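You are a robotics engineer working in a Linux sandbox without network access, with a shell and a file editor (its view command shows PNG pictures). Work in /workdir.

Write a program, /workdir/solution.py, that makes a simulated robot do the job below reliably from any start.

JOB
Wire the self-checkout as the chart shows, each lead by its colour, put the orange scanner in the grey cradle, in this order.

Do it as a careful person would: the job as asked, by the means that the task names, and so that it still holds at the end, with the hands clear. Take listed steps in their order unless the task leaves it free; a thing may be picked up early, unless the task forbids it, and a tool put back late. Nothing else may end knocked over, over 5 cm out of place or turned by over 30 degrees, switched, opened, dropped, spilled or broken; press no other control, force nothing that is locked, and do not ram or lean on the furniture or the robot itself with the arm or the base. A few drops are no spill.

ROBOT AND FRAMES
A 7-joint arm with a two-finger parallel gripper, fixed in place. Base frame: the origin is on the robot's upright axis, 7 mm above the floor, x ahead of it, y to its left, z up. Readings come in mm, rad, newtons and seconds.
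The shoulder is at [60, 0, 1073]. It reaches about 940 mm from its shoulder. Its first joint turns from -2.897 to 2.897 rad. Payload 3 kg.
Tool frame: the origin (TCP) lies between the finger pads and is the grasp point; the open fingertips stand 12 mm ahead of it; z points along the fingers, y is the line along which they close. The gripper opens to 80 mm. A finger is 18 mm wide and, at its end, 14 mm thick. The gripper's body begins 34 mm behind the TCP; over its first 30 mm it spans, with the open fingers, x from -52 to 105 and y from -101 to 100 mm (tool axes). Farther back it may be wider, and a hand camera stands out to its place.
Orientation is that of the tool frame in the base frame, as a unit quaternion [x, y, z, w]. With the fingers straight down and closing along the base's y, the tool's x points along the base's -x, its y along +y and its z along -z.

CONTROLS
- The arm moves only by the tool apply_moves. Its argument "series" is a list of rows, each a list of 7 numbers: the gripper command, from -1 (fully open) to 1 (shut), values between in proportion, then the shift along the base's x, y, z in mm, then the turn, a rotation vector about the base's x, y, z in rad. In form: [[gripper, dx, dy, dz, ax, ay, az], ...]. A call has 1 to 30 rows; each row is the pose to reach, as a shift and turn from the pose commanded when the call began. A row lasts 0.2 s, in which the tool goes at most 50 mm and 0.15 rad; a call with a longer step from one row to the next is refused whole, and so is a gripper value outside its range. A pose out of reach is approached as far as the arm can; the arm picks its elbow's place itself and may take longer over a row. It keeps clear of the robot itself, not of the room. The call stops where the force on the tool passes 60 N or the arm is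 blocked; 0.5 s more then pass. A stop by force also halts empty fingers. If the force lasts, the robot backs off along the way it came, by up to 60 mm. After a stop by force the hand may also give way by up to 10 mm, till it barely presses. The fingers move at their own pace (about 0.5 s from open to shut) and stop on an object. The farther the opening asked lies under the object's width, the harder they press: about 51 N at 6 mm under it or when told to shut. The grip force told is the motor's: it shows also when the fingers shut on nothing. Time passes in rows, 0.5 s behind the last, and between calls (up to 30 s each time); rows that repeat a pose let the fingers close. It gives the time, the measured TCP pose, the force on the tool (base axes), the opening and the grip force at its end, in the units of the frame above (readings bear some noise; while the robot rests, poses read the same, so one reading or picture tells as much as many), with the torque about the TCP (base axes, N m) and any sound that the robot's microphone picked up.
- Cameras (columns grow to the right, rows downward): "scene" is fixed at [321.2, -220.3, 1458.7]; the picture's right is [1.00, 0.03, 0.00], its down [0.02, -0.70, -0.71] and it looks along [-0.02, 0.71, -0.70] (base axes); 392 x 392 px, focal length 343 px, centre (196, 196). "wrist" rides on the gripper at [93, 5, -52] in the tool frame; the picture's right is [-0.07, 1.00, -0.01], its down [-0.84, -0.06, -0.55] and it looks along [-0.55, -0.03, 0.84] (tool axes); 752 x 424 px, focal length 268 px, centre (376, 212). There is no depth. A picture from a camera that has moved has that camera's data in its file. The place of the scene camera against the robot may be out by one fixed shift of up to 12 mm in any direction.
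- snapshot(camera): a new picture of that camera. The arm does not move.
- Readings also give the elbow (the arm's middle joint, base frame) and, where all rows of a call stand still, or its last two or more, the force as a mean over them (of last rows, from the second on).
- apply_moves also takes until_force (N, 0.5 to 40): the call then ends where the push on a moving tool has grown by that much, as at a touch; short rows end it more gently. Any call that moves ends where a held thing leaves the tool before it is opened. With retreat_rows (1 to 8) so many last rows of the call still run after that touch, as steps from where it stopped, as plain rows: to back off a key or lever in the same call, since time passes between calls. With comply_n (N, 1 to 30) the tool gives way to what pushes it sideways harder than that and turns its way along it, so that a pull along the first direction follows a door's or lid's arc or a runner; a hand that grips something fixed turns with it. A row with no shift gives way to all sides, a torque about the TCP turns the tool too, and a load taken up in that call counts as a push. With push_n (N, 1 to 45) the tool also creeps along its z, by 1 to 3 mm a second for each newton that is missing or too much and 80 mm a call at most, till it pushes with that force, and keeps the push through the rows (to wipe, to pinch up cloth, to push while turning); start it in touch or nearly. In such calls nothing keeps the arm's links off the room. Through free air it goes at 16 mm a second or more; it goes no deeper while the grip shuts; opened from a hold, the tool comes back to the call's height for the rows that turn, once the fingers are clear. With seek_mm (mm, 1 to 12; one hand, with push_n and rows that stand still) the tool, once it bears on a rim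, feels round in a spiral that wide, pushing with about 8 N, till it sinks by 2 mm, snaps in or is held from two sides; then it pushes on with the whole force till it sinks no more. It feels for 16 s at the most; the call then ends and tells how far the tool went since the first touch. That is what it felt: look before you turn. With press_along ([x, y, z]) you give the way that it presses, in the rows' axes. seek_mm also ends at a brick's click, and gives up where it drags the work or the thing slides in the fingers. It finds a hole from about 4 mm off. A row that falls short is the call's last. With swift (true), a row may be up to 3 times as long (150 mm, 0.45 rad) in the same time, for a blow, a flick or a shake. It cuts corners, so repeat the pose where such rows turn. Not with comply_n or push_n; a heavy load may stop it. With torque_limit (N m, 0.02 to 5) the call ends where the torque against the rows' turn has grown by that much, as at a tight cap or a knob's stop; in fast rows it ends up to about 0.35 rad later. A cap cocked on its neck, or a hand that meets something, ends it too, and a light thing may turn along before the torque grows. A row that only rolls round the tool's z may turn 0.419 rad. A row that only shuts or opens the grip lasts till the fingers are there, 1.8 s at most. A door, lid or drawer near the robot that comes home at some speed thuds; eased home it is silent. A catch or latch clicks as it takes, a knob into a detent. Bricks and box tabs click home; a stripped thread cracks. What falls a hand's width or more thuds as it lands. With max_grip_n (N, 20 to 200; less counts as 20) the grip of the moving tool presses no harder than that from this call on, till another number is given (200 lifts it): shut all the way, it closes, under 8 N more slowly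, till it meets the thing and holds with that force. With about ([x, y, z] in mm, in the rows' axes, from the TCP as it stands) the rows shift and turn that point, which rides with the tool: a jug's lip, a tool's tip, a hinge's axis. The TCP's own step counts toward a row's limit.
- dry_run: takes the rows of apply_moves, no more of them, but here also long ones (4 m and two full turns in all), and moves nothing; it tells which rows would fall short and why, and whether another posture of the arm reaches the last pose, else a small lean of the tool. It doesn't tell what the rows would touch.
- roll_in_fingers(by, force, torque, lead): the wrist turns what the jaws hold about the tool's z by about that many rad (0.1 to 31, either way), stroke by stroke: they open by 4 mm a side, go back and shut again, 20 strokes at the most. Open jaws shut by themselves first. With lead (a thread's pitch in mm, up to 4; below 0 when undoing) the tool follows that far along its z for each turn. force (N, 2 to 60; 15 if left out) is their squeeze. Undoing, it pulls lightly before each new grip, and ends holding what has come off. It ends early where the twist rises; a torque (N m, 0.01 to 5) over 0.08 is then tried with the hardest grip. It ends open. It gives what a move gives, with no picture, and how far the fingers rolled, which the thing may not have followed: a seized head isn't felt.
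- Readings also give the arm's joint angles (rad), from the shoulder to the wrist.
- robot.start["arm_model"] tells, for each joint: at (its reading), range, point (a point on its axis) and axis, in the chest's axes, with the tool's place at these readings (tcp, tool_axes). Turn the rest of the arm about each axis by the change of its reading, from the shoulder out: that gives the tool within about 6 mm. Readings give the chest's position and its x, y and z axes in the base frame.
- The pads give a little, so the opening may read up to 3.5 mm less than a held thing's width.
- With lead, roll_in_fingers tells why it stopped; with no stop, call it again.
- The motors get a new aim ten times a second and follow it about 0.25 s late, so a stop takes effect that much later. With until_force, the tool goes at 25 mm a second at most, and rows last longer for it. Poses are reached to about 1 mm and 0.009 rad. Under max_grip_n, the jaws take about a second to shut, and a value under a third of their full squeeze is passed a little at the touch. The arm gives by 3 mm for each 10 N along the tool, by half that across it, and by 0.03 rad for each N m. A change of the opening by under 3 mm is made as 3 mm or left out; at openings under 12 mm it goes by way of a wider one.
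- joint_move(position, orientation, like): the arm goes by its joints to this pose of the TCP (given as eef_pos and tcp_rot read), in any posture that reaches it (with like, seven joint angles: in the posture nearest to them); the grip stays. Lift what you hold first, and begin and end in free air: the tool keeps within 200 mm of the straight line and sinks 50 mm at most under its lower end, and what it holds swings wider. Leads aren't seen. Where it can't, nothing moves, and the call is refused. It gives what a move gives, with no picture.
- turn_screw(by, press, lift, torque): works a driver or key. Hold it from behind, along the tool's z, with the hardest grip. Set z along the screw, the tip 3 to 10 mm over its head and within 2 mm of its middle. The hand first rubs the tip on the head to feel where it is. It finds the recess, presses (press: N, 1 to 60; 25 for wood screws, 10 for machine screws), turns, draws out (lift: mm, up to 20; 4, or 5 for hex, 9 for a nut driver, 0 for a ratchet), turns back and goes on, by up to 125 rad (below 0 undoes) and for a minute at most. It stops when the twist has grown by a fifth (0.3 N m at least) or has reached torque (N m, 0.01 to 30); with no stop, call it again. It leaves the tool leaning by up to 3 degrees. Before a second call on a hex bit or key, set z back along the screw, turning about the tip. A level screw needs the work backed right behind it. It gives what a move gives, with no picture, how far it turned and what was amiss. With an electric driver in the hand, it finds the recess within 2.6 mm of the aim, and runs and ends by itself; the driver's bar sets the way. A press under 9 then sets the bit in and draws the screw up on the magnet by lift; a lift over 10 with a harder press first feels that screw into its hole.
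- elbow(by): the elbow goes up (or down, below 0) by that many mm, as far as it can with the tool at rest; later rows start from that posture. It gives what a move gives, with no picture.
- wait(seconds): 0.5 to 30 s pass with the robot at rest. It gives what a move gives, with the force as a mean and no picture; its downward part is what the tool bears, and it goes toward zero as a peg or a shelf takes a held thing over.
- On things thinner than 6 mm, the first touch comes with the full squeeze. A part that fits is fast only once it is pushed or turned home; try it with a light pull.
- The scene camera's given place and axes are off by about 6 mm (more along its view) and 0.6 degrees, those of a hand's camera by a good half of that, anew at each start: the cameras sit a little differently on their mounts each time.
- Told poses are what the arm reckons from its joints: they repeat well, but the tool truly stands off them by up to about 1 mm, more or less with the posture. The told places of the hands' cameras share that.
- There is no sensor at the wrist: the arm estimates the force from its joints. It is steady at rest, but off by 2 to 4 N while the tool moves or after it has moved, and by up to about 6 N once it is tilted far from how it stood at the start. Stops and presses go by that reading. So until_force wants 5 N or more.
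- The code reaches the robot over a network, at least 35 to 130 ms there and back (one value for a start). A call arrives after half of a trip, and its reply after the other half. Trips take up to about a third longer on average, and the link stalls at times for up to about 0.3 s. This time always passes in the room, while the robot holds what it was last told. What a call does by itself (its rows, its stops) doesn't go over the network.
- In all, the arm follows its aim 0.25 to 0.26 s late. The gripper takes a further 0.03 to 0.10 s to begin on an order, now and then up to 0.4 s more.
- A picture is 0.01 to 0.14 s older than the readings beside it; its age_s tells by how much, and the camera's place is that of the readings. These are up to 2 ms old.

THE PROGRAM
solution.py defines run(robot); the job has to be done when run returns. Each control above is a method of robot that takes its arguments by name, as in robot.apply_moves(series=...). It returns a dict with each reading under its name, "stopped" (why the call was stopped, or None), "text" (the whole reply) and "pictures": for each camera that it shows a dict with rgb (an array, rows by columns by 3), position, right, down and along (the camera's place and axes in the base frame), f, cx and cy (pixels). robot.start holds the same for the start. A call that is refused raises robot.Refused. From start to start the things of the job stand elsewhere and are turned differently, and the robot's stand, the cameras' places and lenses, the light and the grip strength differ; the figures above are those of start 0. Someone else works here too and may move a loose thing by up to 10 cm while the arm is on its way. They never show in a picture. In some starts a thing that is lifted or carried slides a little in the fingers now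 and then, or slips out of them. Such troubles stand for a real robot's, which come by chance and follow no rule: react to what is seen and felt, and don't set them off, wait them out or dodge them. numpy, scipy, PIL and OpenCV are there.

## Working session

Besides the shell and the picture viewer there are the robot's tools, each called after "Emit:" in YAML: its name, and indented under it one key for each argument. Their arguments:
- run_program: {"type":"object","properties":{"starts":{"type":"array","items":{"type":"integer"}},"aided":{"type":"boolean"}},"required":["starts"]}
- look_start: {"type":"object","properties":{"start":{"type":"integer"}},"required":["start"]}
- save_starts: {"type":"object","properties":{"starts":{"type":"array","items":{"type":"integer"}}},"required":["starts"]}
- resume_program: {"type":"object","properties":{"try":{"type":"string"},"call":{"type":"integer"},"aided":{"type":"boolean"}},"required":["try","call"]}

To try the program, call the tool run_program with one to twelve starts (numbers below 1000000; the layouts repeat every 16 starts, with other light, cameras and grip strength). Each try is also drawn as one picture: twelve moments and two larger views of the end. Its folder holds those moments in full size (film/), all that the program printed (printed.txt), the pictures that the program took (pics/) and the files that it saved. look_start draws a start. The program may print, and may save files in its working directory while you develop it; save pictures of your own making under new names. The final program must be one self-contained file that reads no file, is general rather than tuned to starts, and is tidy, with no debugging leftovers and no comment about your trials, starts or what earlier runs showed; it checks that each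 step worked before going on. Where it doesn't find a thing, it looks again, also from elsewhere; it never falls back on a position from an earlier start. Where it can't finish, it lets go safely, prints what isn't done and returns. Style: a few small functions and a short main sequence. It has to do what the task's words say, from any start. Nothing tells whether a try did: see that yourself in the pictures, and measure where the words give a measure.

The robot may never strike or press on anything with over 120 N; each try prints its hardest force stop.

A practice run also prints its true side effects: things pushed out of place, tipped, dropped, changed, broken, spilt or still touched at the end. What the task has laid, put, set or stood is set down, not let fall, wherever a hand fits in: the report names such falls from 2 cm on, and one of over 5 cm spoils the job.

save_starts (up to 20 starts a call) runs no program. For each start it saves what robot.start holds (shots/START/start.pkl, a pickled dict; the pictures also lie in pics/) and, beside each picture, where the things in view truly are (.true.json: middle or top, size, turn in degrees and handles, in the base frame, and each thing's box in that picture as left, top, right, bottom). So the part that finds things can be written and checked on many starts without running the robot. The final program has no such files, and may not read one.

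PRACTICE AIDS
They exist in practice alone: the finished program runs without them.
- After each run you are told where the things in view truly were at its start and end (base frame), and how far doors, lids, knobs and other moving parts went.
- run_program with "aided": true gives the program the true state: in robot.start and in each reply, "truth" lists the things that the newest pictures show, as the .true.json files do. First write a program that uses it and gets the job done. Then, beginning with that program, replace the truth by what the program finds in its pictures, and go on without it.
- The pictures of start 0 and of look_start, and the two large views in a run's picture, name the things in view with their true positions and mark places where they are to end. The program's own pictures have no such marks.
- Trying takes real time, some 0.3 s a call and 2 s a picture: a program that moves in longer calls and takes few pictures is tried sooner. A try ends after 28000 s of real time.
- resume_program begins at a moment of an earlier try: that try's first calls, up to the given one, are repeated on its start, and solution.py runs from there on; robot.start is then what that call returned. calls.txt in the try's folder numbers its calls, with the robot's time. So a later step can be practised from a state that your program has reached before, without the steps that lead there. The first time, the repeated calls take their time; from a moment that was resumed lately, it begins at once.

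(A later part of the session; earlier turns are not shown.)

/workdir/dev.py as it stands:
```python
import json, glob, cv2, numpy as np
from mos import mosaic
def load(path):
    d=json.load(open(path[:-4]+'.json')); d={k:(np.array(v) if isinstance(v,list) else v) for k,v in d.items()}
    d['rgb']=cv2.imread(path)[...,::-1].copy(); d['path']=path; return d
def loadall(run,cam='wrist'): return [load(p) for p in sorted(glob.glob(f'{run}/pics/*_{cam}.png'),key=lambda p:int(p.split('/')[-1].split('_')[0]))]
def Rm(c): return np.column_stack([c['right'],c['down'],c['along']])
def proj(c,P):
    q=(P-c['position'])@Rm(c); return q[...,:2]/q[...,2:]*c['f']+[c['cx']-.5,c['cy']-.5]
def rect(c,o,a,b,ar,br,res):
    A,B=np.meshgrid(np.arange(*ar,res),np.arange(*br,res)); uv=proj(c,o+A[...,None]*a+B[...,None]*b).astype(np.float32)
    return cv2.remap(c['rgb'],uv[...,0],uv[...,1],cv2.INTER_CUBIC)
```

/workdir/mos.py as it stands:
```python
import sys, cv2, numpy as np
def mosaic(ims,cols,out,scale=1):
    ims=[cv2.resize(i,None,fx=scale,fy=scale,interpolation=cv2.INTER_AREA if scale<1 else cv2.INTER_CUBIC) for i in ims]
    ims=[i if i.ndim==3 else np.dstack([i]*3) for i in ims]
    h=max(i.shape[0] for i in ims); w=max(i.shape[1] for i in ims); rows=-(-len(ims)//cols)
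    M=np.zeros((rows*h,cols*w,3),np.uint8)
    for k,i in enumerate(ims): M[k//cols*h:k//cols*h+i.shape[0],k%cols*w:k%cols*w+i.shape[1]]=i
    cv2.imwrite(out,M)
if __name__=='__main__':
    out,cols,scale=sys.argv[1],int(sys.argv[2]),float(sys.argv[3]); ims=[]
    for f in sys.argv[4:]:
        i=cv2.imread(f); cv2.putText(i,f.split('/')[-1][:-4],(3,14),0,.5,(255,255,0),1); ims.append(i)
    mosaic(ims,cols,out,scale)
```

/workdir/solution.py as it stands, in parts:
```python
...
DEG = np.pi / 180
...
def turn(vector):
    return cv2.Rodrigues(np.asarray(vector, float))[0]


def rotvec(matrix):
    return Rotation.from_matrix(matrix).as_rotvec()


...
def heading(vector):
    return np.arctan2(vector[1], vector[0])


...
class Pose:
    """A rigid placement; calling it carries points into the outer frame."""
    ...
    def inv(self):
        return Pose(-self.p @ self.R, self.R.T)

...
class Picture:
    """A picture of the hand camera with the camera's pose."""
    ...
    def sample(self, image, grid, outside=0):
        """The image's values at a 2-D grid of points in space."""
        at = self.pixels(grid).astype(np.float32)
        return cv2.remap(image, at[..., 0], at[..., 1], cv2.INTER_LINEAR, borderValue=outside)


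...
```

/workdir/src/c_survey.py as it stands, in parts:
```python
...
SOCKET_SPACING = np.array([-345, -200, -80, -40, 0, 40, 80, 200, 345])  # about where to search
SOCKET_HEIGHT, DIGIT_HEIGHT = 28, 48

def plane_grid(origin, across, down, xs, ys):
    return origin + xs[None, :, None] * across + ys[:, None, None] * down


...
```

Emit:
run_program:
  starts: [16,17,18,20]
  aided: true

```text
start 16: the program ran to its end; ended at 74 s after 62 calls; force stops 0; side effects: none; picture: runs/005_start16/film.png
truly, at the start (base frame, mm): red lead middle [428.0, 96.0, 733.0]; red plug middle [332.0, 230.0, 739.0], turned 33.0 degrees; red plug middle [414.0, 240.0, 739.0], turned 16.0 degrees; yellow lead middle [87.0, 652.0, 736.0]; yellow plug middle [204.0, 592.0, 739.0], turned -138.0 degrees; yellow plug middle [243.0, 604.0, 739.0], turned -112.0 degrees; green lead middle [200.0, 607.0, 737.0]; green plug middle [287.0, 484.0, 739.0], turned -132.0 degrees; green plug middle [324.0, 525.0, 739.0], turned -132.0 degrees; blue lead middle [591.0, 294.0, 736.0]; blue plug middle [450.0, 342.0, 740.0], turned 77.0 degrees; blue plug middle [470.0, 389.0, 740.0], turned 82.0 degrees; orange scanner middle [365.0, 386.0, 746.0], turned -47.0 degrees; grey cradle top [360.0, 698.0, 779.0], turned -47.0 degrees
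truly, at the end (base frame, mm): red lead middle [428.0, 96.0, 733.0]; red plug middle [332.0, 230.0, 739.0], turned 33.0 degrees; red plug middle [414.0, 240.0, 739.0], turned 16.0 degrees; yellow lead middle [87.0, 652.0, 736.0]; yellow plug middle [204.0, 592.0, 739.0], turned -138.0 degrees; yellow plug middle [243.0, 604.0, 739.0], turned -112.0 degrees; green lead middle [200.0, 607.0, 737.0]; green plug middle [287.0, 484.0, 739.0], turned -132.0 degrees; green plug middle [324.0, 525.0, 739.0], turned -132.0 degrees; blue lead middle [591.0, 294.0, 736.0]; blue plug middle [450.0, 342.0, 740.0], turned 77.0 degrees; blue plug middle [470.0, 389.0, 740.0], turned 82.0 degrees; orange scanner middle [365.0, 386.0, 746.0], turned -47.0 degrees; wiring chart middle [699.0, 645.0, 861.0], turned -57.0 degrees
  #44 joint t=55.5 (0.7) p=[324.3, 525.4, 829.1] F=[-0.1, 0.9, -1.0] w=29.8/0.0 q=[1.24, 0.54, -0.07, 1.96, -0.41, 0.8, -0.92] {} 0
   #45 snap wrist 
   #46 joint t=58.5 (1.6) p=[449.9, 341.7, 829.8] F=[-0.7, -0.4, -0.1] w=29.8/0.0 q=[0.6, 0.42, 0.06, 2.16, 0.34, 0.82, 0.62] {} 0
   #47 snap wrist 
   #48 joint t=59.6 (0.6) p=[469.9, 388.7, 830.0] F=[-0.9, -1.7, -0.1] w=29.8/0.1 q=[0.63, 0.53, 0.07, 1.97, 0.28, 0.91, 0.63] {} 0
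   #49 snap wrist 
   #50 joint t=64.5 (2.6) p=[341.2, 681.4, 885.7] F=[-0.6, 0.5, 1.2] w=29.8/0.1 q=[1.24, 0.66, -0.07, 1.74, -0.38, 0.38, -2.37] {} 0
   #51 snap wrist 
   #52 joint t=66.5 (1.1) p=[375.8, 438.9, 855.5] F=[0.1, 1.4, -0.8] w=29.8/0.0 q=[1.07, 0.31, -0.16, 2.46, -0.35, 0.03, -2.63] {} 0
[-0.32 -0.24  0.05] [0.33 0.01 0.03]
   #53 apply t=67.2 (0.4) p=[376.3, 439.1, 855.2] F=[-0.5, 0.4, 0.5] w=29.8/0.0 q=[1.04, 0.31, -0.13, 2.45, -0.33, 0.05, -2.65] {} 1
[-0.13  0.26 -0.25] [-0.45 -0.06  0.08]
   #54 apply t=68.0 (0.4) p=[376.3, 439.0, 855.2] F=[-1.1, 0.6, 0.3] w=29.8/0.1 q=[1.07, 0.31, -0.16, 2.46, -0.35, 0.03, -2.63] {} 1
[-0.05  0.19 -0.25] [ 0.18 -0.05  0.02]
   #55 apply t=68.8 (0.4) p=[376.5, 438.9, 855.3] F=[-1.1, 0.6, 0.3] w=29.8/0.0 q=[1.06, 0.31, -0.16, 2.46, -0.35, 0.03, -2.63] {} 1
[ 0.16  0.27 -0.15] [ 0.18 -0.05  0.02]
   #56 apply t=69.6 (0.4) p=[376.4, 438.3, 855.5] F=[-0.6, 0.4, 0.4] w=29.8/0.0 q=[1.03, 0.3, -0.13, 2.46, -0.33, 0.04, -2.64] {} 1
[ 0.53 -0.21  0.05] [-0.17  0.33  0.04]
   #57 apply t=70.3 (0.6) p=[379.5, 441.2, 856.0] F=[-0.8, -0.5, 1.0] w=29.8/0.0 q=[1.06, 0.31, -0.15, 2.44, -0.35, 0.05, -2.63] {} 1
[0.53 0.03 0.55] [-0.26 -0.5   0.01]
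   #58 apply t=71.1 (0.4) p=[381.7, 444.7, 855.0] F=[-1.6, -0.2, 0.2] w=29.8/0.1 q=[1.03, 0.32, -0.12, 2.43, -0.33, 0.04, -2.64] {} 1
[-0.52  0.03 -0.45] [ 0.09  0.44 -0.41]
   #59 apply t=71.9 (0.4) p=[384.7, 447.4, 855.6] F=[-2.8, 0.0, 0.5] w=29.8/0.2 q=[1.01, 0.33, -0.11, 2.42, -0.33, 0.06, -2.66] {} 1
[-0.44  0.07  0.15] [-0.15  0.04  0.25]
   #60 apply t=72.6 (0.4) p=[388.1, 448.9, 855.5] F=[-0.7, -0.9, 0.2] w=29.8/0.1 q=[1.04, 0.34, -0.14, 2.41, -0.34, 0.06, -2.63] {} 1
[ 0.79 -0.43  0.05] [ 0.15 -0.38 -0.19]
   #61 apply t=73.4 (0.4) p=[391.0, 452.6, 855.3] F=[-1.1, 0.0, 0.0] w=29.8/0.0 q=[0.99, 0.34, -0.09, 2.39, -0.32, 0.06, -2.67] {} 1
[ 0.08  0.22 -0.15] [0.19 0.27 0.29]
   #62 apply t=74.2 (0.4) p=[392.8, 455.7, 855.2] F=[-1.3, 0.2, -0.1] w=29.8/0.0 q=[1.0, 0.35, -0.09, 2.38, -0.32, 0.08, -2.66] {} 1
[-0.96 -0.35 -0.25] [-0.3   0.06 -0.26]

start 17: the program crashed; ended at 35 s after 29 calls; force stops 0; side effects: none; picture: runs/005_start17/film.png
truly, at the start (base frame, mm): red lead middle [572.0, 84.0, 743.0]; red plug middle [457.0, 189.0, 745.0], turned 30.0 degrees; red plug middle [505.0, 216.0, 745.0], turned 31.0 degrees; yellow lead middle [231.0, 486.0, 744.0]; yellow plug middle [374.0, 410.0, 745.0], turned -93.0 degrees; yellow plug middle [379.0, 492.0, 745.0], turned -103.0 degrees; green lead middle [165.0, 466.0, 745.0]; green plug middle [208.0, 306.0, 745.0], turned -164.0 degrees; green plug middle [215.0, 358.0, 747.0], turned 169.0 degrees; blue lead middle [502.0, 152.0, 742.0]; blue plug middle [358.0, 210.0, 746.0], turned 58.0 degrees; blue plug middle [387.0, 256.0, 746.0], turned 58.0 degrees; orange scanner middle [542.0, 300.0, 752.0], turned 29.0 degrees; grey cradle top [415.0, 578.0, 785.0], turned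 -44.0 degrees
truly, at the end (base frame, mm): red lead middle [572.0, 84.0, 743.0]; red plug middle [457.0, 189.0, 745.0], turned 30.0 degrees; red plug middle [505.0, 216.0, 745.0], turned 31.0 degrees; yellow lead middle [231.0, 486.0, 744.0]; yellow plug middle [374.0, 410.0, 745.0], turned -93.0 degrees; yellow plug middle [379.0, 492.0, 745.0], turned -103.0 degrees; green lead middle [165.0, 466.0, 745.0]; green plug middle [208.0, 306.0, 745.0], turned -164.0 degrees; green plug middle [215.0, 358.0, 747.0], turned 169.0 degrees; blue lead middle [502.0, 152.0, 742.0]; blue plug middle [358.0, 210.0, 746.0], turned 58.0 degrees; blue plug middle [387.0, 256.0, 746.0], turned 58.0 degrees; orange scanner middle [542.0, 300.0, 752.0], turned 29.0 degrees; grey cradle top [415.0, 578.0, 785.0], turned -44.0 degrees
.8, 363.6, 845.9] F=[0.4, 2.1, -3.2] w=80.1/0.1 q=[0.6, 0.39, 0.07, 2.46, -0.19, -0.17, 0.05] {} 0
   #16 snap wrist 
   #17 joint t=21.1 (1.5) p=[488.4, 401.5, 859.0] F=[0.2, -1.2, -3.2] w=80.1/0.2 q=[0.84, 0.4, -0.08, 2.18, -0.3, 0.45, 1.12] {} 0
   #18 snap wrist 
   #19 joint t=23.6 (1.3) p=[659.2, 193.7, 864.6] F=[2.2, 2.1, -1.3] w=80.1/0.0 q=[0.31, 0.46, 0.0, 2.14, -0.02, 0.22, 0.02] {} 0
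   #20 snap wrist 
   #21 joint t=26.5 (1.5) p=[684.7, 159.4, 864.4] F=[0.8, 1.3, -2.1] w=80.1/0.1 q=[0.13, 0.51, 0.1, 1.97, 0.43, 0.52, -1.32] {} 0
   #22 snap wrist 
   #23 joint t=28.4 (1.1) p=[554.0, 282.0, 863.3] F=[2.6, 0.2, -1.2] w=80.1/0.1 q=[0.4, 0.34, 0.15, 2.36, 0.35, 0.11, -0.6] {} 0
   #24 snap wrist 
sight [(2, 0.6), (3, 0.5), (4, 0.3), (5, 0.4), (6, 0.5), (2, 0.2), (3, 0.2), (4, 0.2), (5, 0.1), (6, 0.1), (0, 0.0), (1, 0.1), (0, 0.0), (1, 0.2), (1, 0.5), (2, 0.4), (3, 0.3), (4, 0.2), (5, 0.1), (6, 0.1), (2, 0.8), (3, 0.6), (4, 0.4), (5, 0.3), (6, 0.4), (2, 0.2), (3, 0.3), (4, 0.3), (5, 0.0), (6, 0.1), (7, 0.3), (8, 0.3), (7, 0.5), (8, 0.2), (2, 0.2), (3, 0.1), (4, 0.1), (5, 0.2), (6, 0.3), (7, 0.2)]
FRAME [514.43 392.95 741.15] -43.857399631429566 FIX [-1.55 -0.86 -4.33] [-0.2   0.36 -0.29]
[[-344.57 -199.8   -80.    -40.      0.01   40.     79.99  200.27  345.07]
 [  -0.26    0.17   -0.12   -0.04    0.02    0.02    0.13   -0.08   -0.18]
 [  28.24   27.82   28.23   28.11   27.96   27.95   27.75   27.93   28.05]]
CRADLE [-199.91   64.55   43.85] -44.0
   #25 joint t=30.9 (1.2) p=[479.9, 363.8, 996.6] F=[2.9, -0.5, -3.3] w=80.1/0.1 q=[0.61, -0.01, 0.13, 2.5, 0.24, 0.13, -0.3] {} 0
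   #26 snap wrist 
   #27 apply t=32.2 (0.7) p=[479.7, 363.8, 996.5] F=[2.8, -0.4, -3.3] w=29.7/0.0 q=[0.61, -0.01, 0.13, 2.5, 0.24, 0.13, -0.3] {} 1 mean force: [2.84, -0.43, -3.36]
   #28 joint t=35.3 (1.7) p=[229.2, 349.8, 983.1] F=[4.7, 0.3, -1.3] w=29.7/0.1 q=[1.41, -0.5, -0.42, 2.92, -1.1, 0.32, -1.97] {} 0
   #29 snap wrist 
Traceback (most recent call last):
  File "solution.py", line 368, in run
    arm.travel(arm.aimed([x,-200,0],hand(90*DEG,30*DEG),330)); arm.look()
    ~~~~~~~~~~^^^^^^^^^^^^^^^^^^^^^^^^^^^^^^^^^^^^^^^^^^^^^^^
  File "solution.py", line 172, in travel
    raise Trouble("a pose is out of reach")
<run_path>.Trouble: a pose is out of reach

start 18: the program ran to its end; ended at 73 s after 62 calls; force stops 0; side effects: none; picture: runs/005_start18/film.png
truly, at the start (base frame, mm): red lead middle [594.0, 130.0, 743.0]; red plug middle [473.0, 143.0, 747.0], turned 87.0 degrees; red plug middle [450.0, 229.0, 747.0], turned 52.0 degrees; yellow lead middle [242.0, 552.0, 743.0]; yellow plug middle [336.0, 426.0, 747.0], turned -140.0 degrees; yellow plug middle [337.0, 452.0, 747.0], turned -124.0 degrees; green lead middle [243.0, 371.0, 744.0]; green plug middle [351.0, 246.0, 747.0], turned -160.0 degrees; green plug middle [311.0, 270.0, 747.0], turned -134.0 degrees; blue lead middle [612.0, 161.0, 745.0]; blue plug middle [513.0, 209.0, 748.0], turned 10.0 degrees; blue plug middle [508.0, 306.0, 748.0], turned 45.0 degrees; orange scanner middle [428.0, 347.0, 754.0], turned -10.0 degrees; grey cradle top [393.0, 634.0, 787.0], turned -40.0 degrees
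truly, at the end (base frame, mm): red lead middle [594.0, 130.0, 743.0]; red plug middle [473.0, 143.0, 747.0], turned 87.0 degrees; red plug middle [450.0, 229.0, 747.0], turned 52.0 degrees; yellow lead middle [242.0, 552.0, 743.0]; yellow plug middle [336.0, 426.0, 747.0], turned -140.0 degrees; yellow plug middle [337.0, 452.0, 747.0], turned -124.0 degrees; green lead middle [243.0, 371.0, 744.0]; green plug middle [351.0, 246.0, 747.0], turned -160.0 degrees; green plug middle [311.0, 270.0, 747.0], turned -134.0 degrees; blue lead middle [612.0, 161.0, 745.0]; blue plug middle [513.0, 209.0, 748.0], turned 10.0 degrees; blue plug middle [508.0, 306.0, 748.0], turned 45.0 degrees; orange scanner middle [428.0, 347.0, 754.0], turned -10.0 degrees; grey cradle top [393.0, 634.0, 787.0], turned -40.0 degrees; wiring chart middle [693.0, 653.0, 865.0], turned -36.0 degrees
.61, -0.64] {} 0
   #43 snap wrist 
   #44 joint t=52.3 (0.6) p=[311.2, 271.3, 837.1] F=[0.7, 0.0, -0.6] w=30.5/0.2 q=[0.82, 0.05, 0.04, 2.74, -0.79, 0.51, -0.78] {} 0
   #45 snap wrist 
   #46 joint t=55.7 (2.0) p=[513.7, 209.8, 838.0] F=[-2.1, 0.7, 1.0] w=30.5/0.1 q=[0.27, 0.29, 0.13, 2.4, 0.7, 0.48, 1.16] {} 0
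   #47 snap wrist 
   #48 joint t=56.9 (0.7) p=[508.2, 306.5, 838.0] F=[1.7, -0.7, 1.1] w=30.5/0.1 q=[0.46, 0.41, 0.08, 2.16, 0.47, 0.72, 0.94] {} 0
   #49 snap wrist 
   #50 joint t=63.3 (3.5) p=[375.7, 615.3, 893.8] F=[-0.1, 0.5, 0.8] w=30.5/0.0 q=[1.13, 0.53, -0.04, 1.96, -0.28, 0.23, -2.67] {} 0
   #51 snap wrist 
   #52 joint t=65.2 (1.0) p=[440.6, 379.4, 864.0] F=[-1.1, 2.0, 1.8] w=30.5/0.1 q=[0.71, 0.28, 0.1, 2.48, 0.19, 0.03, -3.41] {} 0
[ 0.11 -0.51 -0.11] [0.35 0.2  0.05]
   #53 apply t=66.0 (0.4) p=[440.6, 379.9, 864.0] F=[-1.0, 1.1, 1.5] w=30.5/0.0 q=[0.74, 0.28, 0.07, 2.48, 0.17, 0.04, -3.4] {} 1
[-0.2  -0.12 -0.11] [-0.12 -0.22  0.03]
   #54 apply t=66.7 (0.4) p=[441.4, 379.8, 864.0] F=[-0.5, 1.1, 1.1] w=30.5/0.1 q=[0.69, 0.28, 0.1, 2.48, 0.09, 0.04, -3.33] {} 1
[ 0.48  0.31 -0.11] [-0.21 -0.2   0.19]
   #55 apply t=67.5 (0.4) p=[440.3, 379.9, 864.0] F=[-0.4, 0.9, 0.8] w=30.5/0.0 q=[0.68, 0.28, 0.11, 2.49, 0.1, 0.03, -3.34] {} 1
[-0.44 -0.31 -0.11] [ 0.25  0.09 -0.49]
   #56 apply t=68.2 (0.4) p=[441.1, 380.2, 863.9] F=[-0.5, 0.4, 0.7] w=30.5/0.0 q=[0.67, 0.28, 0.12, 2.48, 0.1, 0.05, -3.34] {} 1
[-0.01  0.43 -0.21] [-0.43  0.17  0.1 ]
   #57 apply t=69.0 (0.4) p=[443.1, 382.9, 864.8] F=[-0.3, -0.1, 0.8] w=30.5/0.0 q=[0.67, 0.28, 0.12, 2.47, 0.1, 0.04, -3.34] {} 1
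[-0.18 -0.22  0.69] [0.19 0.13 0.14]
   #58 apply t=69.7 (0.5) p=[446.5, 386.5, 864.4] F=[-1.1, -0.2, 1.3] w=30.5/0.1 q=[0.7, 0.29, 0.09, 2.45, 0.08, 0.05, -3.32] {} 1
[0.15 0.72 0.29] [-0.22 -0.17  0.04]
   #59 apply t=70.5 (0.4) p=[448.1, 388.4, 863.3] F=[-1.1, -0.6, 1.5] w=30.5/0.0 q=[0.68, 0.3, 0.11, 2.45, 0.09, 0.04, -3.34] {} 1
[ 0.18 -0.79 -0.81] [0.19 0.13 0.14]
   #60 apply t=71.2 (0.4) p=[451.2, 392.2, 864.0] F=[-0.9, -0.5, 1.3] w=30.5/0.0 q=[0.71, 0.31, 0.08, 2.43, 0.08, 0.06, -3.32] {} 1
[ 0.15  0.11 -0.11] [-0.22 -0.17  0.04]
   #61 apply t=72.0 (0.4) p=[452.9, 396.0, 864.3] F=[-0.6, -1.1, 1.0] w=30.5/0.1 q=[0.7, 0.31, 0.09, 2.42, 0.08, 0.06, -3.31] {} 1
[-0.95  0.13  0.19] [ 0.2   0.24 -0.46]
   #62 apply t=72.7 (0.4) p=[456.6, 398.1, 864.0] F=[-0.9, -0.7, 1.5] w=30.5/0.1 q=[0.71, 0.32, 0.08, 2.4, 0.07, 0.07, -3.31] {} 1
[ 0.57  0.1  -0.11] [-0.22 -0.17  0.04]

start 20: the program ran to its end; ended at 73 s after 62 calls; force stops 0; side effects: none; picture: runs/005_start20/film.png
truly, at the start (base frame, mm): red lead middle [539.0, 70.0, 742.0]; red plug middle [409.0, 157.0, 746.0], turned 60.0 degrees; red plug middle [483.0, 215.0, 746.0], turned 37.0 degrees; yellow lead middle [236.0, 594.0, 742.0]; yellow plug middle [330.0, 465.0, 746.0], turned -128.0 degrees; yellow plug middle [342.0, 503.0, 746.0], turned -157.0 degrees; green lead middle [91.0, 557.0, 742.0]; green plug middle [166.0, 417.0, 746.0], turned -146.0 degrees; green plug middle [225.0, 489.0, 746.0], turned -112.0 degrees; blue lead middle [723.0, 205.0, 763.0]; blue plug middle [559.0, 220.0, 747.0], turned 74.0 degrees; blue plug middle [614.0, 265.0, 747.0], turned 108.0 degrees; orange scanner middle [358.0, 396.0, 753.0], turned 111.0 degrees; grey cradle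 top [419.0, 657.0, 786.0], turned -50.0 degrees
truly, at the end (base frame, mm): red lead middle [539.0, 70.0, 742.0]; red plug middle [409.0, 157.0, 746.0], turned 60.0 degrees; red plug middle [483.0, 215.0, 746.0], turned 37.0 degrees; yellow lead middle [236.0, 594.0, 742.0]; yellow plug middle [330.0, 465.0, 746.0], turned -128.0 degrees; yellow plug middle [342.0, 503.0, 746.0], turned -157.0 degrees; green lead middle [91.0, 557.0, 742.0]; green plug middle [166.0, 417.0, 746.0], turned -146.0 degrees; green plug middle [225.0, 489.0, 746.0], turned -112.0 degrees; blue lead middle [723.0, 205.0, 763.0]; blue plug middle [559.0, 220.0, 747.0], turned 74.0 degrees; blue plug middle [614.0, 265.0, 747.0], turned 108.0 degrees; orange scanner middle [358.0, 396.0, 753.0], turned 111.0 degrees; wiring chart middle [731.0, 585.0, 881.0], turned -53.0 degrees
 
   #44 joint t=54.5 (0.8) p=[225.4, 489.2, 836.0] F=[-1.4, -0.3, -0.2] w=30.0/0.2 q=[1.34, 0.35, -0.03, 2.28, -0.58, 0.65, -0.96] {} 0
   #45 snap wrist 
   #46 joint t=57.3 (1.6) p=[558.8, 220.1, 836.9] F=[-2.1, 2.4, 0.4] w=30.0/0.0 q=[0.34, 0.48, 0.02, 2.01, 0.24, 0.94, 0.47] {} 0
   #47 snap wrist 
   #48 joint t=58.9 (0.8) p=[614.2, 265.0, 836.7] F=[-2.8, 0.8, -0.2] w=30.0/0.0 q=[0.43, 0.69, 0.0, 1.63, 0.05, 1.17, 0.09] {} 0
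   #49 snap wrist 
   #50 joint t=63.2 (2.3) p=[399.5, 641.2, 892.3] F=[-2.0, -2.4, 1.1] w=30.0/0.0 q=[1.15, 0.62, -0.08, 1.8, -0.36, 0.35, -2.42] {} 0
   #51 snap wrist 
   #52 joint t=65.2 (1.0) p=[419.6, 397.6, 861.3] F=[-2.2, -1.3, 0.8] w=30.0/0.0 q=[0.93, 0.28, -0.12, 2.49, -0.23, 0.02, -2.79] {} 0
[-0.3  -0.3  -0.48] [ 0.46  0.31 -0.09]
   #53 apply t=66.0 (0.4) p=[420.5, 397.1, 862.2] F=[-2.3, -1.9, 0.5] w=30.0/0.1 q=[0.93, 0.28, -0.12, 2.48, -0.23, 0.05, -2.79] {} 1
[0.66 0.07 0.42] [-0.63 -0.32  0.09]
   #54 apply t=66.8 (0.4) p=[420.2, 398.3, 862.3] F=[-2.6, -2.8, 0.3] w=30.0/0.0 q=[0.94, 0.28, -0.13, 2.48, -0.24, 0.03, -2.78] {} 1
[-0.45  0.61  0.52] [ 0.18 -0.12  0.06]
   #55 apply t=67.6 (0.4) p=[419.2, 398.0, 861.2] F=[-1.0, -1.3, 0.9] w=30.0/0.1 q=[0.95, 0.28, -0.14, 2.48, -0.24, 0.03, -2.78] {} 1
[-0.87 -0.35 -0.58] [ 0.18 -0.12  0.06]
   #56 apply t=68.4 (0.4) p=[420.6, 397.0, 862.2] F=[-2.2, -0.2, -0.2] w=30.0/0.0 q=[0.91, 0.28, -0.1, 2.48, -0.23, 0.04, -2.8] {} 1
[0.8  0.08 0.42] [-0.25  0.06 -0.06]
   #57 apply t=69.2 (0.6) p=[422.6, 400.0, 861.2] F=[-1.7, -1.4, 0.0] w=30.0/0.0 q=[0.91, 0.29, -0.1, 2.47, -0.23, 0.04, -2.8] {} 1
[-0.22 -0.46 -0.58] [-0.25  0.06 -0.06]
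   #58 apply t=70.0 (0.4) p=[426.4, 403.2, 862.5] F=[-2.1, -1.5, 2.2] w=30.0/0.0 q=[0.91, 0.3, -0.1, 2.46, -0.23, 0.03, -2.79] {} 1
[-0.23  0.51  0.72] [0.45 0.29 0.02]
   #59 apply t=70.8 (0.4) p=[429.4, 404.8, 861.6] F=[-2.1, -1.9, -0.9] w=30.0/0.2 q=[0.92, 0.3, -0.11, 2.44, -0.23, 0.05, -2.79] {} 1
[ 0.47 -0.17 -0.18] [ 0.04 -0.19  0.05]
   #60 apply t=71.6 (0.4) p=[432.2, 407.2, 861.4] F=[-3.0, -0.8, 0.2] w=30.0/0.1 q=[0.88, 0.31, -0.08, 2.43, -0.22, 0.06, -2.81] {} 1
[ 0.43 -0.48 -0.38] [-0.26  0.04  0.05]
   #61 apply t=72.4 (0.4) p=[435.6, 410.4, 861.9] F=[-1.8, -0.3, 1.0] w=30.0/0.1 q=[0.9, 0.32, -0.09, 2.42, -0.23, 0.06, -2.8] {} 1
[0.16 0.18 0.12] [ 0.18 -0.12  0.06]
   #62 apply t=73.2 (0.4) p=[438.2, 413.5, 861.8] F=[-0.8, -0.2, 0.6] w=30.0/0.0 q=[0.87, 0.32, -0.07, 2.4, -0.22, 0.08, -2.81] {} 1
[-0.54  0.17  0.02] [-0.25  0.06 -0.06]
```

```bash
cd /workdir; cat runs/*_start16/printed.txt | cut -c1-220; for s in 17 18 20; do grep -v '^   #' runs/*_start$s/printed.txt | head -14; done
```

```text
   #1 joint t=2.8 (1.6) p=[297.9, 381.5, 1012.5] F=[-1.7, 1.4, 0.5] w=80.0/0.0 q=[0.96, -0.3, 0.06, 2.63, 0.02, 0.61, -0.02] {} 0
   #2 snap wrist 
   #3 joint t=4.4 (1.0) p=[361.5, 444.9, 902.4] F=[-0.6, 1.2, 1.2] w=80.0/0.1 q=[0.99, 0.17, -0.02, 2.44, -0.2, 0.29, 0.41] {} 0
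   #4 snap wrist 
rough [448.67 511.21 735.64] -47.22692592078828
   #5 joint t=6.4 (1.1) p=[445.4, 516.4, 850.1] F=[-0.6, -0.5, -0.4] w=80.0/0.1 q=[0.9, 0.64, 0.03, 1.71, 0.01, 0.93, 0.17] {} 0
   #6 snap wrist 
   #7 joint t=8.9 (1.4) p=[443.9, 482.3, 845.3] F=[-0.8, 0.4, -0.7] w=80.0/0.1 q=[0.79, 0.49, 0.1, 2.08, 0.23, 0.43, -0.95] {} 0
   #8 snap wrist 
   #9 joint t=11.3 (1.3) p=[242.2, 664.7, 850.5] F=[0.1, -0.9, 0.4] w=80.0/0.0 q=[1.31, 0.62, -0.0, 1.9, -0.07, 0.31, 0.13] {} 0
   #10 snap wrist 
   #11 joint t=13.8 (1.3) p=[216.1, 697.9, 850.7] F=[-1.6, -0.2, 1.0] w=80.0/0.1 q=[1.47, 0.72, -0.09, 1.65, -0.35, 0.65, 1.3] {} 0
   #12 snap wrist 
   #13 joint t=15.5 (1.0) p=[330.7, 560.6, 849.3] F=[-1.8, 0.9, 1.2] w=80.0/0.1 q=[1.25, 0.48, -0.14, 2.16, -0.32, 0.19, 0.69] {} 0
   #14 snap wrist 
   #15 joint t=17.9 (1.3) p=[411.2, 486.0, 833.0] F=[-0.2, 0.8, 0.0] w=80.0/0.1 q=[1.22, 0.51, -0.24, 2.31, 0.08, -0.12, 0.21] {} 0
   #16 snap wrist 
   #17 joint t=20.4 (1.4) p=[420.3, 521.5, 845.4] F=[-1.6, 0.5, 0.4] w=80.0/0.0 q=[1.06, 0.54, -0.08, 1.96, -0.29, 0.57, 1.36] {} 0
   #18 snap wrist 
   #19 joint t=22.5 (1.2) p=[581.2, 307.6, 850.3] F=[-1.1, 1.8, -1.3] w=80.0/0.0 q=[0.6, 0.44, -0.08, 2.22, -0.25, 0.19, 0.51] {} 0
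   #20 snap wrist 
   #21 joint t=26.2 (2.0) p=[603.9, 271.0, 850.4] F=[-0.2, 1.3, -0.5] w=80.0/0.1 q=[0.29, 0.45, 0.17, 2.16, 0.42, 0.32, -1.07] {} 0
   #22 snap wrist 
   #23 joint t=28.6 (1.3) p=[479.8, 400.1, 849.3] F=[-0.5, 0.5, 0.0] w=80.0/0.1 q=[0.8, 0.39, -0.04, 2.34, 0.0, 0.06, 0.02] {} 0
   #24 snap wrist 
sight [(1, 0.4), (2, 0.1), (3, 0.1), (4, 0.1), (5, 0.2), (6, 0.3), (7, 0.4), (2, 0.6), (3, 0.4), (4, 0.4), (5, 0.4), (6, 0.4), (0, 0.3), (1, 0.2), (0, 0.1), (1, 0.3), (0, 0.1), (1, 1.2), (2, 0.3), (3, 0.2), (4, 0.2), (5,
FRAME [449.16 507.21 735.45] -46.85875848982469 FIX [-2.28 -0.19 -2.49] [ 0.28 -0.27 -0.04]
[[-344.59 -199.54  -79.96  -40.02    0.01   39.97   79.99  200.35  344.74]
 [  -0.39    0.21    0.09    0.04    0.     -0.05   -0.08   -0.1    -0.17]
 [  28.08   27.71   27.92   27.93   27.98   28.05   28.11   28.33   28.45]]
CRADLE [-200.18   65.4    43.55] -47.0
   #25 joint t=30.9 (1.2) p=[408.7, 484.2, 975.4] F=[-0.1, 0.7, -0.8] w=80.0/0.1 q=[0.96, 0.14, -0.06, 2.35, -0.47, 0.15, 0.6] {} 0
   #26 snap wrist 
   #27 apply t=32.1 (0.7) p=[408.1, 484.9, 975.3] F=[-0.6, 1.4, -1.2] w=29.8/0.2 q=[0.97, 0.14, -0.06, 2.35, -0.48, 0.15, 0.61] {} 1 mean force: [-0.68, 1.21, -0.93]
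   #28 joint t=36.0 (2.3) p=[177.5, 483.5, 969.8] F=[-1.3, 1.8, 0.4] w=29.8/0.1 q=[1.23, -0.09, 0.08, 2.58, -0.93, 0.33, -1.74] {} 0
   #29 snap wrist 
   #30 joint t=37.9 (1.1) p=[300.6, 352.1, 969.3] F=[-2.6, 2.6, 0.2] w=29.8/0.1 q=[0.68, -0.31, 0.23, 2.9, -0.45, 0.03, -2.53] {} 0
   #31 snap wrist 
   #32 joint t=44.8 (3.7) p=[423.2, 221.1, 969.7] F=[-0.2, 0.2, 0.9] w=29.8/0.1 q=[0.03, -0.35, 0.68, 2.8, 1.24, 0.23, 1.97] {} 0
   #33 snap wrist 
   #34 joint t=47.2 (1.3) p=[332.0, 230.3, 829.1] F=[0.5, -0.7, 0.4] w=29.8/0.1 q=[0.46, 0.04, 0.22, 2.79, 0.92, 0.43, 0.81] {} 0
   #35 snap wrist 
   #36 joint t=48.3 (0.6) p=[414.8, 240.6, 828.9] F=[-1.3, 0.0, 0.1] w=29.8/0.0 q=[0.51, 0.18, 0.08, 2.6, 0.92, 0.41, 1.01] {} 0
   #37 snap wrist 
   #38 joint t=51.5 (1.7) p=[203.9, 592.2, 828.8] F=[-0.7, -0.5, 0.7] w=29.8/0.0 q=[1.42, 0.63, -0.02, 1.79, -0.32, 0.97, -0.69] {} 0
   #39 snap wrist 
   #40 joint t=52.8 (0.7) p=[242.9, 604.0, 829.0] F=[-1.3, 0.5, -0.3] w=29.8/0.1 q=[1.38, 0.62, -0.05, 1.83, -0.45, 0.8, -1.08] {} 0
   #41 snap wrist 
   #42 joint t=54.4 (0.8) p=[287.4, 484.0, 829.5] F=[-0.7, 1.5, 0.6] w=29.8/0.1 q=[1.32, 0.43, -0.12, 2.16, -0.43, 0.73, -0.85] {} 0
   #43 snap wrist 
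   #44 joint t=55.5 (0.7) p=[324.3, 525.4, 829.1] F=[-0.1, 0.9, -1.0] w=29.8/0.0 q=[1.24, 0.54, -0.07, 1.96, -0.41, 0.8, -0.92] {} 0
   #45 snap wrist 
   #46 joint t=58.5 (1.6) p=[449.9, 341.7, 829.8] F=[-0.7, -0.4, -0.1] w=29.8/0.0 q=[0.6, 0.42, 0.06, 2.16, 0.34, 0.82, 0.62] {} 0
   #47 snap wrist 
   #48 joint t=59.6 (0.6) p=[469.9, 388.7, 830.0] F=[-0.9, -1.7, -0.1] w=29.8/0.1 q=[0.63, 0.53, 0.07, 1.97, 0.28, 0.91, 0.63] {} 0
   #49 snap wrist 
   #50 joint t=64.5 (2.6) p=[341.2, 681.4, 885.7] F=[-0.6, 0.5, 1.2] w=29.8/0.1 q=[1.24, 0.66, -0.07, 1.74, -0.38, 0.38, -2.37] {} 0
   #51 snap wrist 
   #52 joint t=66.5 (1.1) p=[375.8, 438.9, 855.5] F=[0.1, 1.4, -0.8] w=29.8/0.0 q=[1.07, 0.31, -0.16, 2.46, -0.35, 0.03, -2.63] {} 0
[-0.32 -0.24  0.05] [0.33 0.01 0.03]
   #53 apply t=67.2 (0.4) p=[376.3, 439.1, 855.2] F=[-0.5, 0.4, 0.5] w=29.8/0.0 q=[1.04, 0.31, -0.13, 2.45, -0.33, 0.05, -2.65] {} 1
[-0.13  0.26 -0.25] [-0.45 -0.06  0.08]
   #54 apply t=68.0 (0.4) p=[376.3, 439.0, 855.2] F=[-1.1, 0.6, 0.3] w=29.8/0.1 q=[1.07, 0.31, -0.16, 2.46, -0.35, 0.03, -2.63] {} 1
[-0.05  0.19 -0.25] [ 0.18 -0.05  0.02]
   #55 apply t=68.8 (0.4) p=[376.5, 438.9, 855.3] F=[-1.1, 0.6, 0.3] w=29.8/0.0 q=[1.06, 0.31, -0.16, 2.46, -0.35, 0.03, -2.63] {} 1
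[ 0.16  0.27 -0.15] [ 0.18 -0.05  0.02]
   #56 apply t=69.6 (0.4) p=[376.4, 438.3, 855.5] F=[-0.6, 0.4, 0.4] w=29.8/0.0 q=[1.03, 0.3, -0.13, 2.46, -0.33, 0.04, -2.64] {} 1
[ 0.53 -0.21  0.05] [-0.17  0.33  0.04]
   #57 apply t=70.3 (0.6) p=[379.5, 441.2, 856.0] F=[-0.8, -0.5, 1.0] w=29.8/0.0 q=[1.06, 0.31, -0.15, 2.44, -0.35, 0.05, -2.63] {} 1
[0.53 0.03 0.55] [-0.26 -0.5   0.01]
   #58 apply t=71.1 (0.4) p=[381.7, 444.7, 855.0] F=[-1.6, -0.2, 0.2] w=29.8/0.1 q=[1.03, 0.32, -0.12, 2.43, -0.33, 0.04, -2.64] {} 1
[-0.52  0.03 -0.45] [ 0.09  0.44 -0.41]
   #59 apply t=71.9 (0.4) p=[384.7, 447.4, 855.6] F=[-2.8, 0.0, 0.5] w=29.8/0.2 q=[1.01, 0.33, -0.11, 2.42, -0.33, 0.06, -2.66] {} 1
[-0.44  0.07  0.15] [-0.15  0.04  0.25]
   #60 apply t=72.6 (0.4) p=[388.1, 448.9, 855.5] F=[-0.7, -0.9, 0.2] w=29.8/0.1 q=[1.04, 0.34, -0.14, 2.41, -0.34, 0.06, -2.63] {} 1
[ 0.79 -0.43  0.05] [ 0.15 -0.38 -0.19]
   #61 apply t=73.4 (0.4) p=[391.0, 452.6, 855.3] F=[-1.1, 0.0, 0.0] w=29.8/0.0 q=[0.99, 0.34, -0.09, 2.39, -0.32, 0.06, -2.67] {} 1
[ 0.08  0.22 -0.15] [0.19 0.27 0.29]
   #62 apply t=74.2 (0.4) p=[392.8, 455.7, 855.2] F=[-1.3, 0.2, -0.1] w=29.8/0.0 q=[1.0, 0.35, -0.09, 2.38, -0.32, 0.08, -2.66] {} 1
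[-0.96 -0.35 -0.25] [-0.3   0.06 -0.26]
rough [516.41 394.37 739.87] -44.70856795857214
sight [(2, 0.6), (3, 0.5), (4, 0.3), (5, 0.4), (6, 0.5), (2, 0.2), (3, 0.2), (4, 0.2), (5, 0.1), (6, 0.1), (0, 0.0), (1, 0.1), (0, 0.0), (1, 0.2), (1, 0.5), (2, 0.4), (3, 0.3), (4, 0.2), (5, 0.1), (6, 0.1), (2, 0.8), (3, 0.6), (4, 0.4), (5, 0.3), (6, 0.4), (2, 0.2), (3, 0.3), (4, 0.3), (5, 0.0), (6, 0.1), (7, 0.3), (8, 0.3), (7, 0.5), (8, 0.2), (2, 0.2), (3, 0.1), (4, 0.1), (5, 0.2), (6, 0.3), (7, 0.2)]
FRAME [514.43 392.95 741.15] -43.857399631429566 FIX [-1.55 -0.86 -4.33] [-0.2   0.36 -0.29]
[[-344.57 -199.8   -80.    -40.      0.01   40.     79.99  200.27  345.07]
 [  -0.26    0.17   -0.12   -0.04    0.02    0.02    0.13   -0.08   -0.18]
 [  28.24   27.82   28.23   28.11   27.96   27.95   27.75   27.93   28.05]]
CRADLE [-199.91   64.55   43.85] -44.0
Traceback (most recent call last):
  File "solution.py", line 368, in run
    arm.travel(arm.aimed([x,-200,0],hand(90*DEG,30*DEG),330)); arm.look()
rough [502.36 453.   739.5 ] -39.63452606867204
sight [(1, 0.8), (2, 0.3), (3, 0.4), (4, 0.4), (5, 0.6), (6, 0.9), (7, 2.3), (2, 0.1), (3, 0.1), (4, 0.1), (5, 0.1), (6, 0.1), (0, 0.2), (1, 0.5), (0, 0.2), (1, 0.7), (1, 0.4), (2, 0.1), (3, 0.1), (4, 0.1), (5, 0.1), (6, 0.1), (1, 0.4), (2, 0.8), (3, 0.8), (4, 0.8), (5, 0.8), (6, 0.9), (7, 0.2), (2, 0.1), (3, 0.1), (4, 0.2), (5, 0.3), (6, 0.2), (7, 0.1), (8, 0.0), (7, 0.2), (8, 0.0), (2, 0.3), (3, 0.2), (4, 0.2), (5, 0.2), (6, 0.2), (7, 0.4)]
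FRAME [504.43 457.04 744.11] -39.48826647461421 FIX [ 0.53  6.73 -0.28] [-0.01  0.18  0.07]
[[-344.77 -200.08  -79.92  -39.98   -0.     39.96   79.94  200.01  345.23]
 [  -0.35    0.42   -0.02   -0.     -0.      0.03   -0.01   -0.37    0.1 ]
 [  28.36   27.99   28.21   28.1    28.     27.88   27.81   27.97   27.45]]
CRADLE [-198.53   65.71   42.89] -40.0
[ 0.11 -0.51 -0.11] [0.35 0.2  0.05]
[-0.2  -0.12 -0.11] [-0.12 -0.22  0.03]
[ 0.48  0.31 -0.11] [-0.21 -0.2   0.19]
[-0.44 -0.31 -0.11] [ 0.25  0.09 -0.49]
[-0.01  0.43 -0.21] [-0.43  0.17  0.1 ]
[-0.18 -0.22  0.69] [0.19 0.13 0.14]
[0.15 0.72 0.29] [-0.22 -0.17  0.04]
rough [495.23 462.9  736.78] -49.729726528899484
sight [(1, 0.3), (2, 0.3), (3, 0.3), (4, 0.4), (5, 0.3), (6, 0.4), (7, 0.3), (2, 0.2), (3, 0.1), (4, 0.1), (5, 0.2), (6, 0.3), (0, 0.1), (1, 0.1), (0, 0.1), (1, 0.2), (1, 0.2), (2, 0.2), (3, 0.1), (4, 0.0), (5, 0.0), (6, 0.0), (1, 0.5), (2, 0.3), (3, 0.3), (4, 0.3), (5, 0.4), (6, 0.5), (7, 0.3), (2, 0.2), (3, 0.1), (4, 0.2), (5, 0.2), (6, 0.2), (7, 0.3), (8, 0.1), (7, 0.3), (8, 0.1), (2, 0.0), (3, 0.1), (4, 0.1), (5, 0.1), (6, 0.2), (7, 0.1)]
FRAME [496.68 461.78 741.78] -50.04263616432553 FIX [-2.46  2.99 -3.29] [-0.25  0.04  0.27]
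[[-344.74 -199.81  -80.01  -39.97    0.05   40.02   79.91  200.08  344.93]
 [  -0.03   -0.13    0.06    0.06    0.01   -0.03   -0.11   -0.12    0.02]
 [  28.15   28.17   28.     27.95   27.96   28.03   28.06   28.07   28.15]]
CRADLE [-199.52   65.83   44.22] -50.0
[-0.3  -0.3  -0.48] [ 0.46  0.31 -0.09]
[0.66 0.07 0.42] [-0.63 -0.32  0.09]
[-0.45  0.61  0.52] [ 0.18 -0.12  0.06]
[-0.87 -0.35 -0.58] [ 0.18 -0.12  0.06]
[0.8  0.08 0.42] [-0.25  0.06 -0.06]
[-0.22 -0.46 -0.58] [-0.25  0.06 -0.06]
[-0.23  0.51  0.72] [0.45 0.29 0.02]
```

```bash
cd /workdir; sed -i 's/SOCKET_HEIGHT, DIGIT_HEIGHT = 28, 48/SOCKET_HEIGHT, DIGIT_HEIGHT = 30, 50/' src/c_survey.py
cat > t3.py <<'EOF'
from solution import *
import dev
def pics(run,dz=0):
    fp,fR,cp,cR,s,mp,mR,truth=pickle.load(open(run+'/cal.pkl','rb'))
    F=Pose(fp+dz*Z,fR); out=[]
    for d in dev.loadall(run):
        p=Picture(d,F.inv()@Pose(d['position'],turn(rotvec(dev.Rm(d))))@Pose(cp,cR)); p.path=d['path']; out.append(p)
    return F,out,truth
F,P,T=pics('runs/005_start18',-2)
plugs=[t for t in T if 'plug' in t['name']]
ims=[]
for t,p in zip(plugs,P[-9:-1]):
    c=F.inv()(t['centre']); y=(t['yaw']+90)*DEG-heading(F.R[:,0]); R=turn(y*Z)
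    im=p.sample(p.rgb,plane_grid(c+3*Z,R[:,0],-R[:,1],np.arange(-40,40,.2),np.arange(-20,20,.2)))[...,::-1].copy()
    for k in range(0,400,25): cv2.line(im,(k,0),(k,20 if k%50==0 else 10),(255,255,255),1)
    for k in range(0,200,25): cv2.line(im,(0,k),(10,k),(255,255,255),1)
    ims.append(im)
dev.mosaic(ims,4,'v/a.png')
p=P[-1]; im=p.sample(p.rgb,plane_grid(np.array([-200,65,56]),X,-Y,np.arange(-60,60,.4),np.arange(-80,80,.4)))[...,::-1]
dev.mosaic([q.rgb[...,::-1] for q in (P[-13],P[-12],P[-11])]+[im],2,'v/b.png')
a=cv2.imread('v/a.png');b=cv2.imread('v/b.png'); cv2.imwrite('v/a.png',np.vstack([a,np.pad(b,((0,0),(0,a.shape[1]-b.shape[1]),(0,0)))]))
EOF
python3 t3.py
```

```text
(no output)
```

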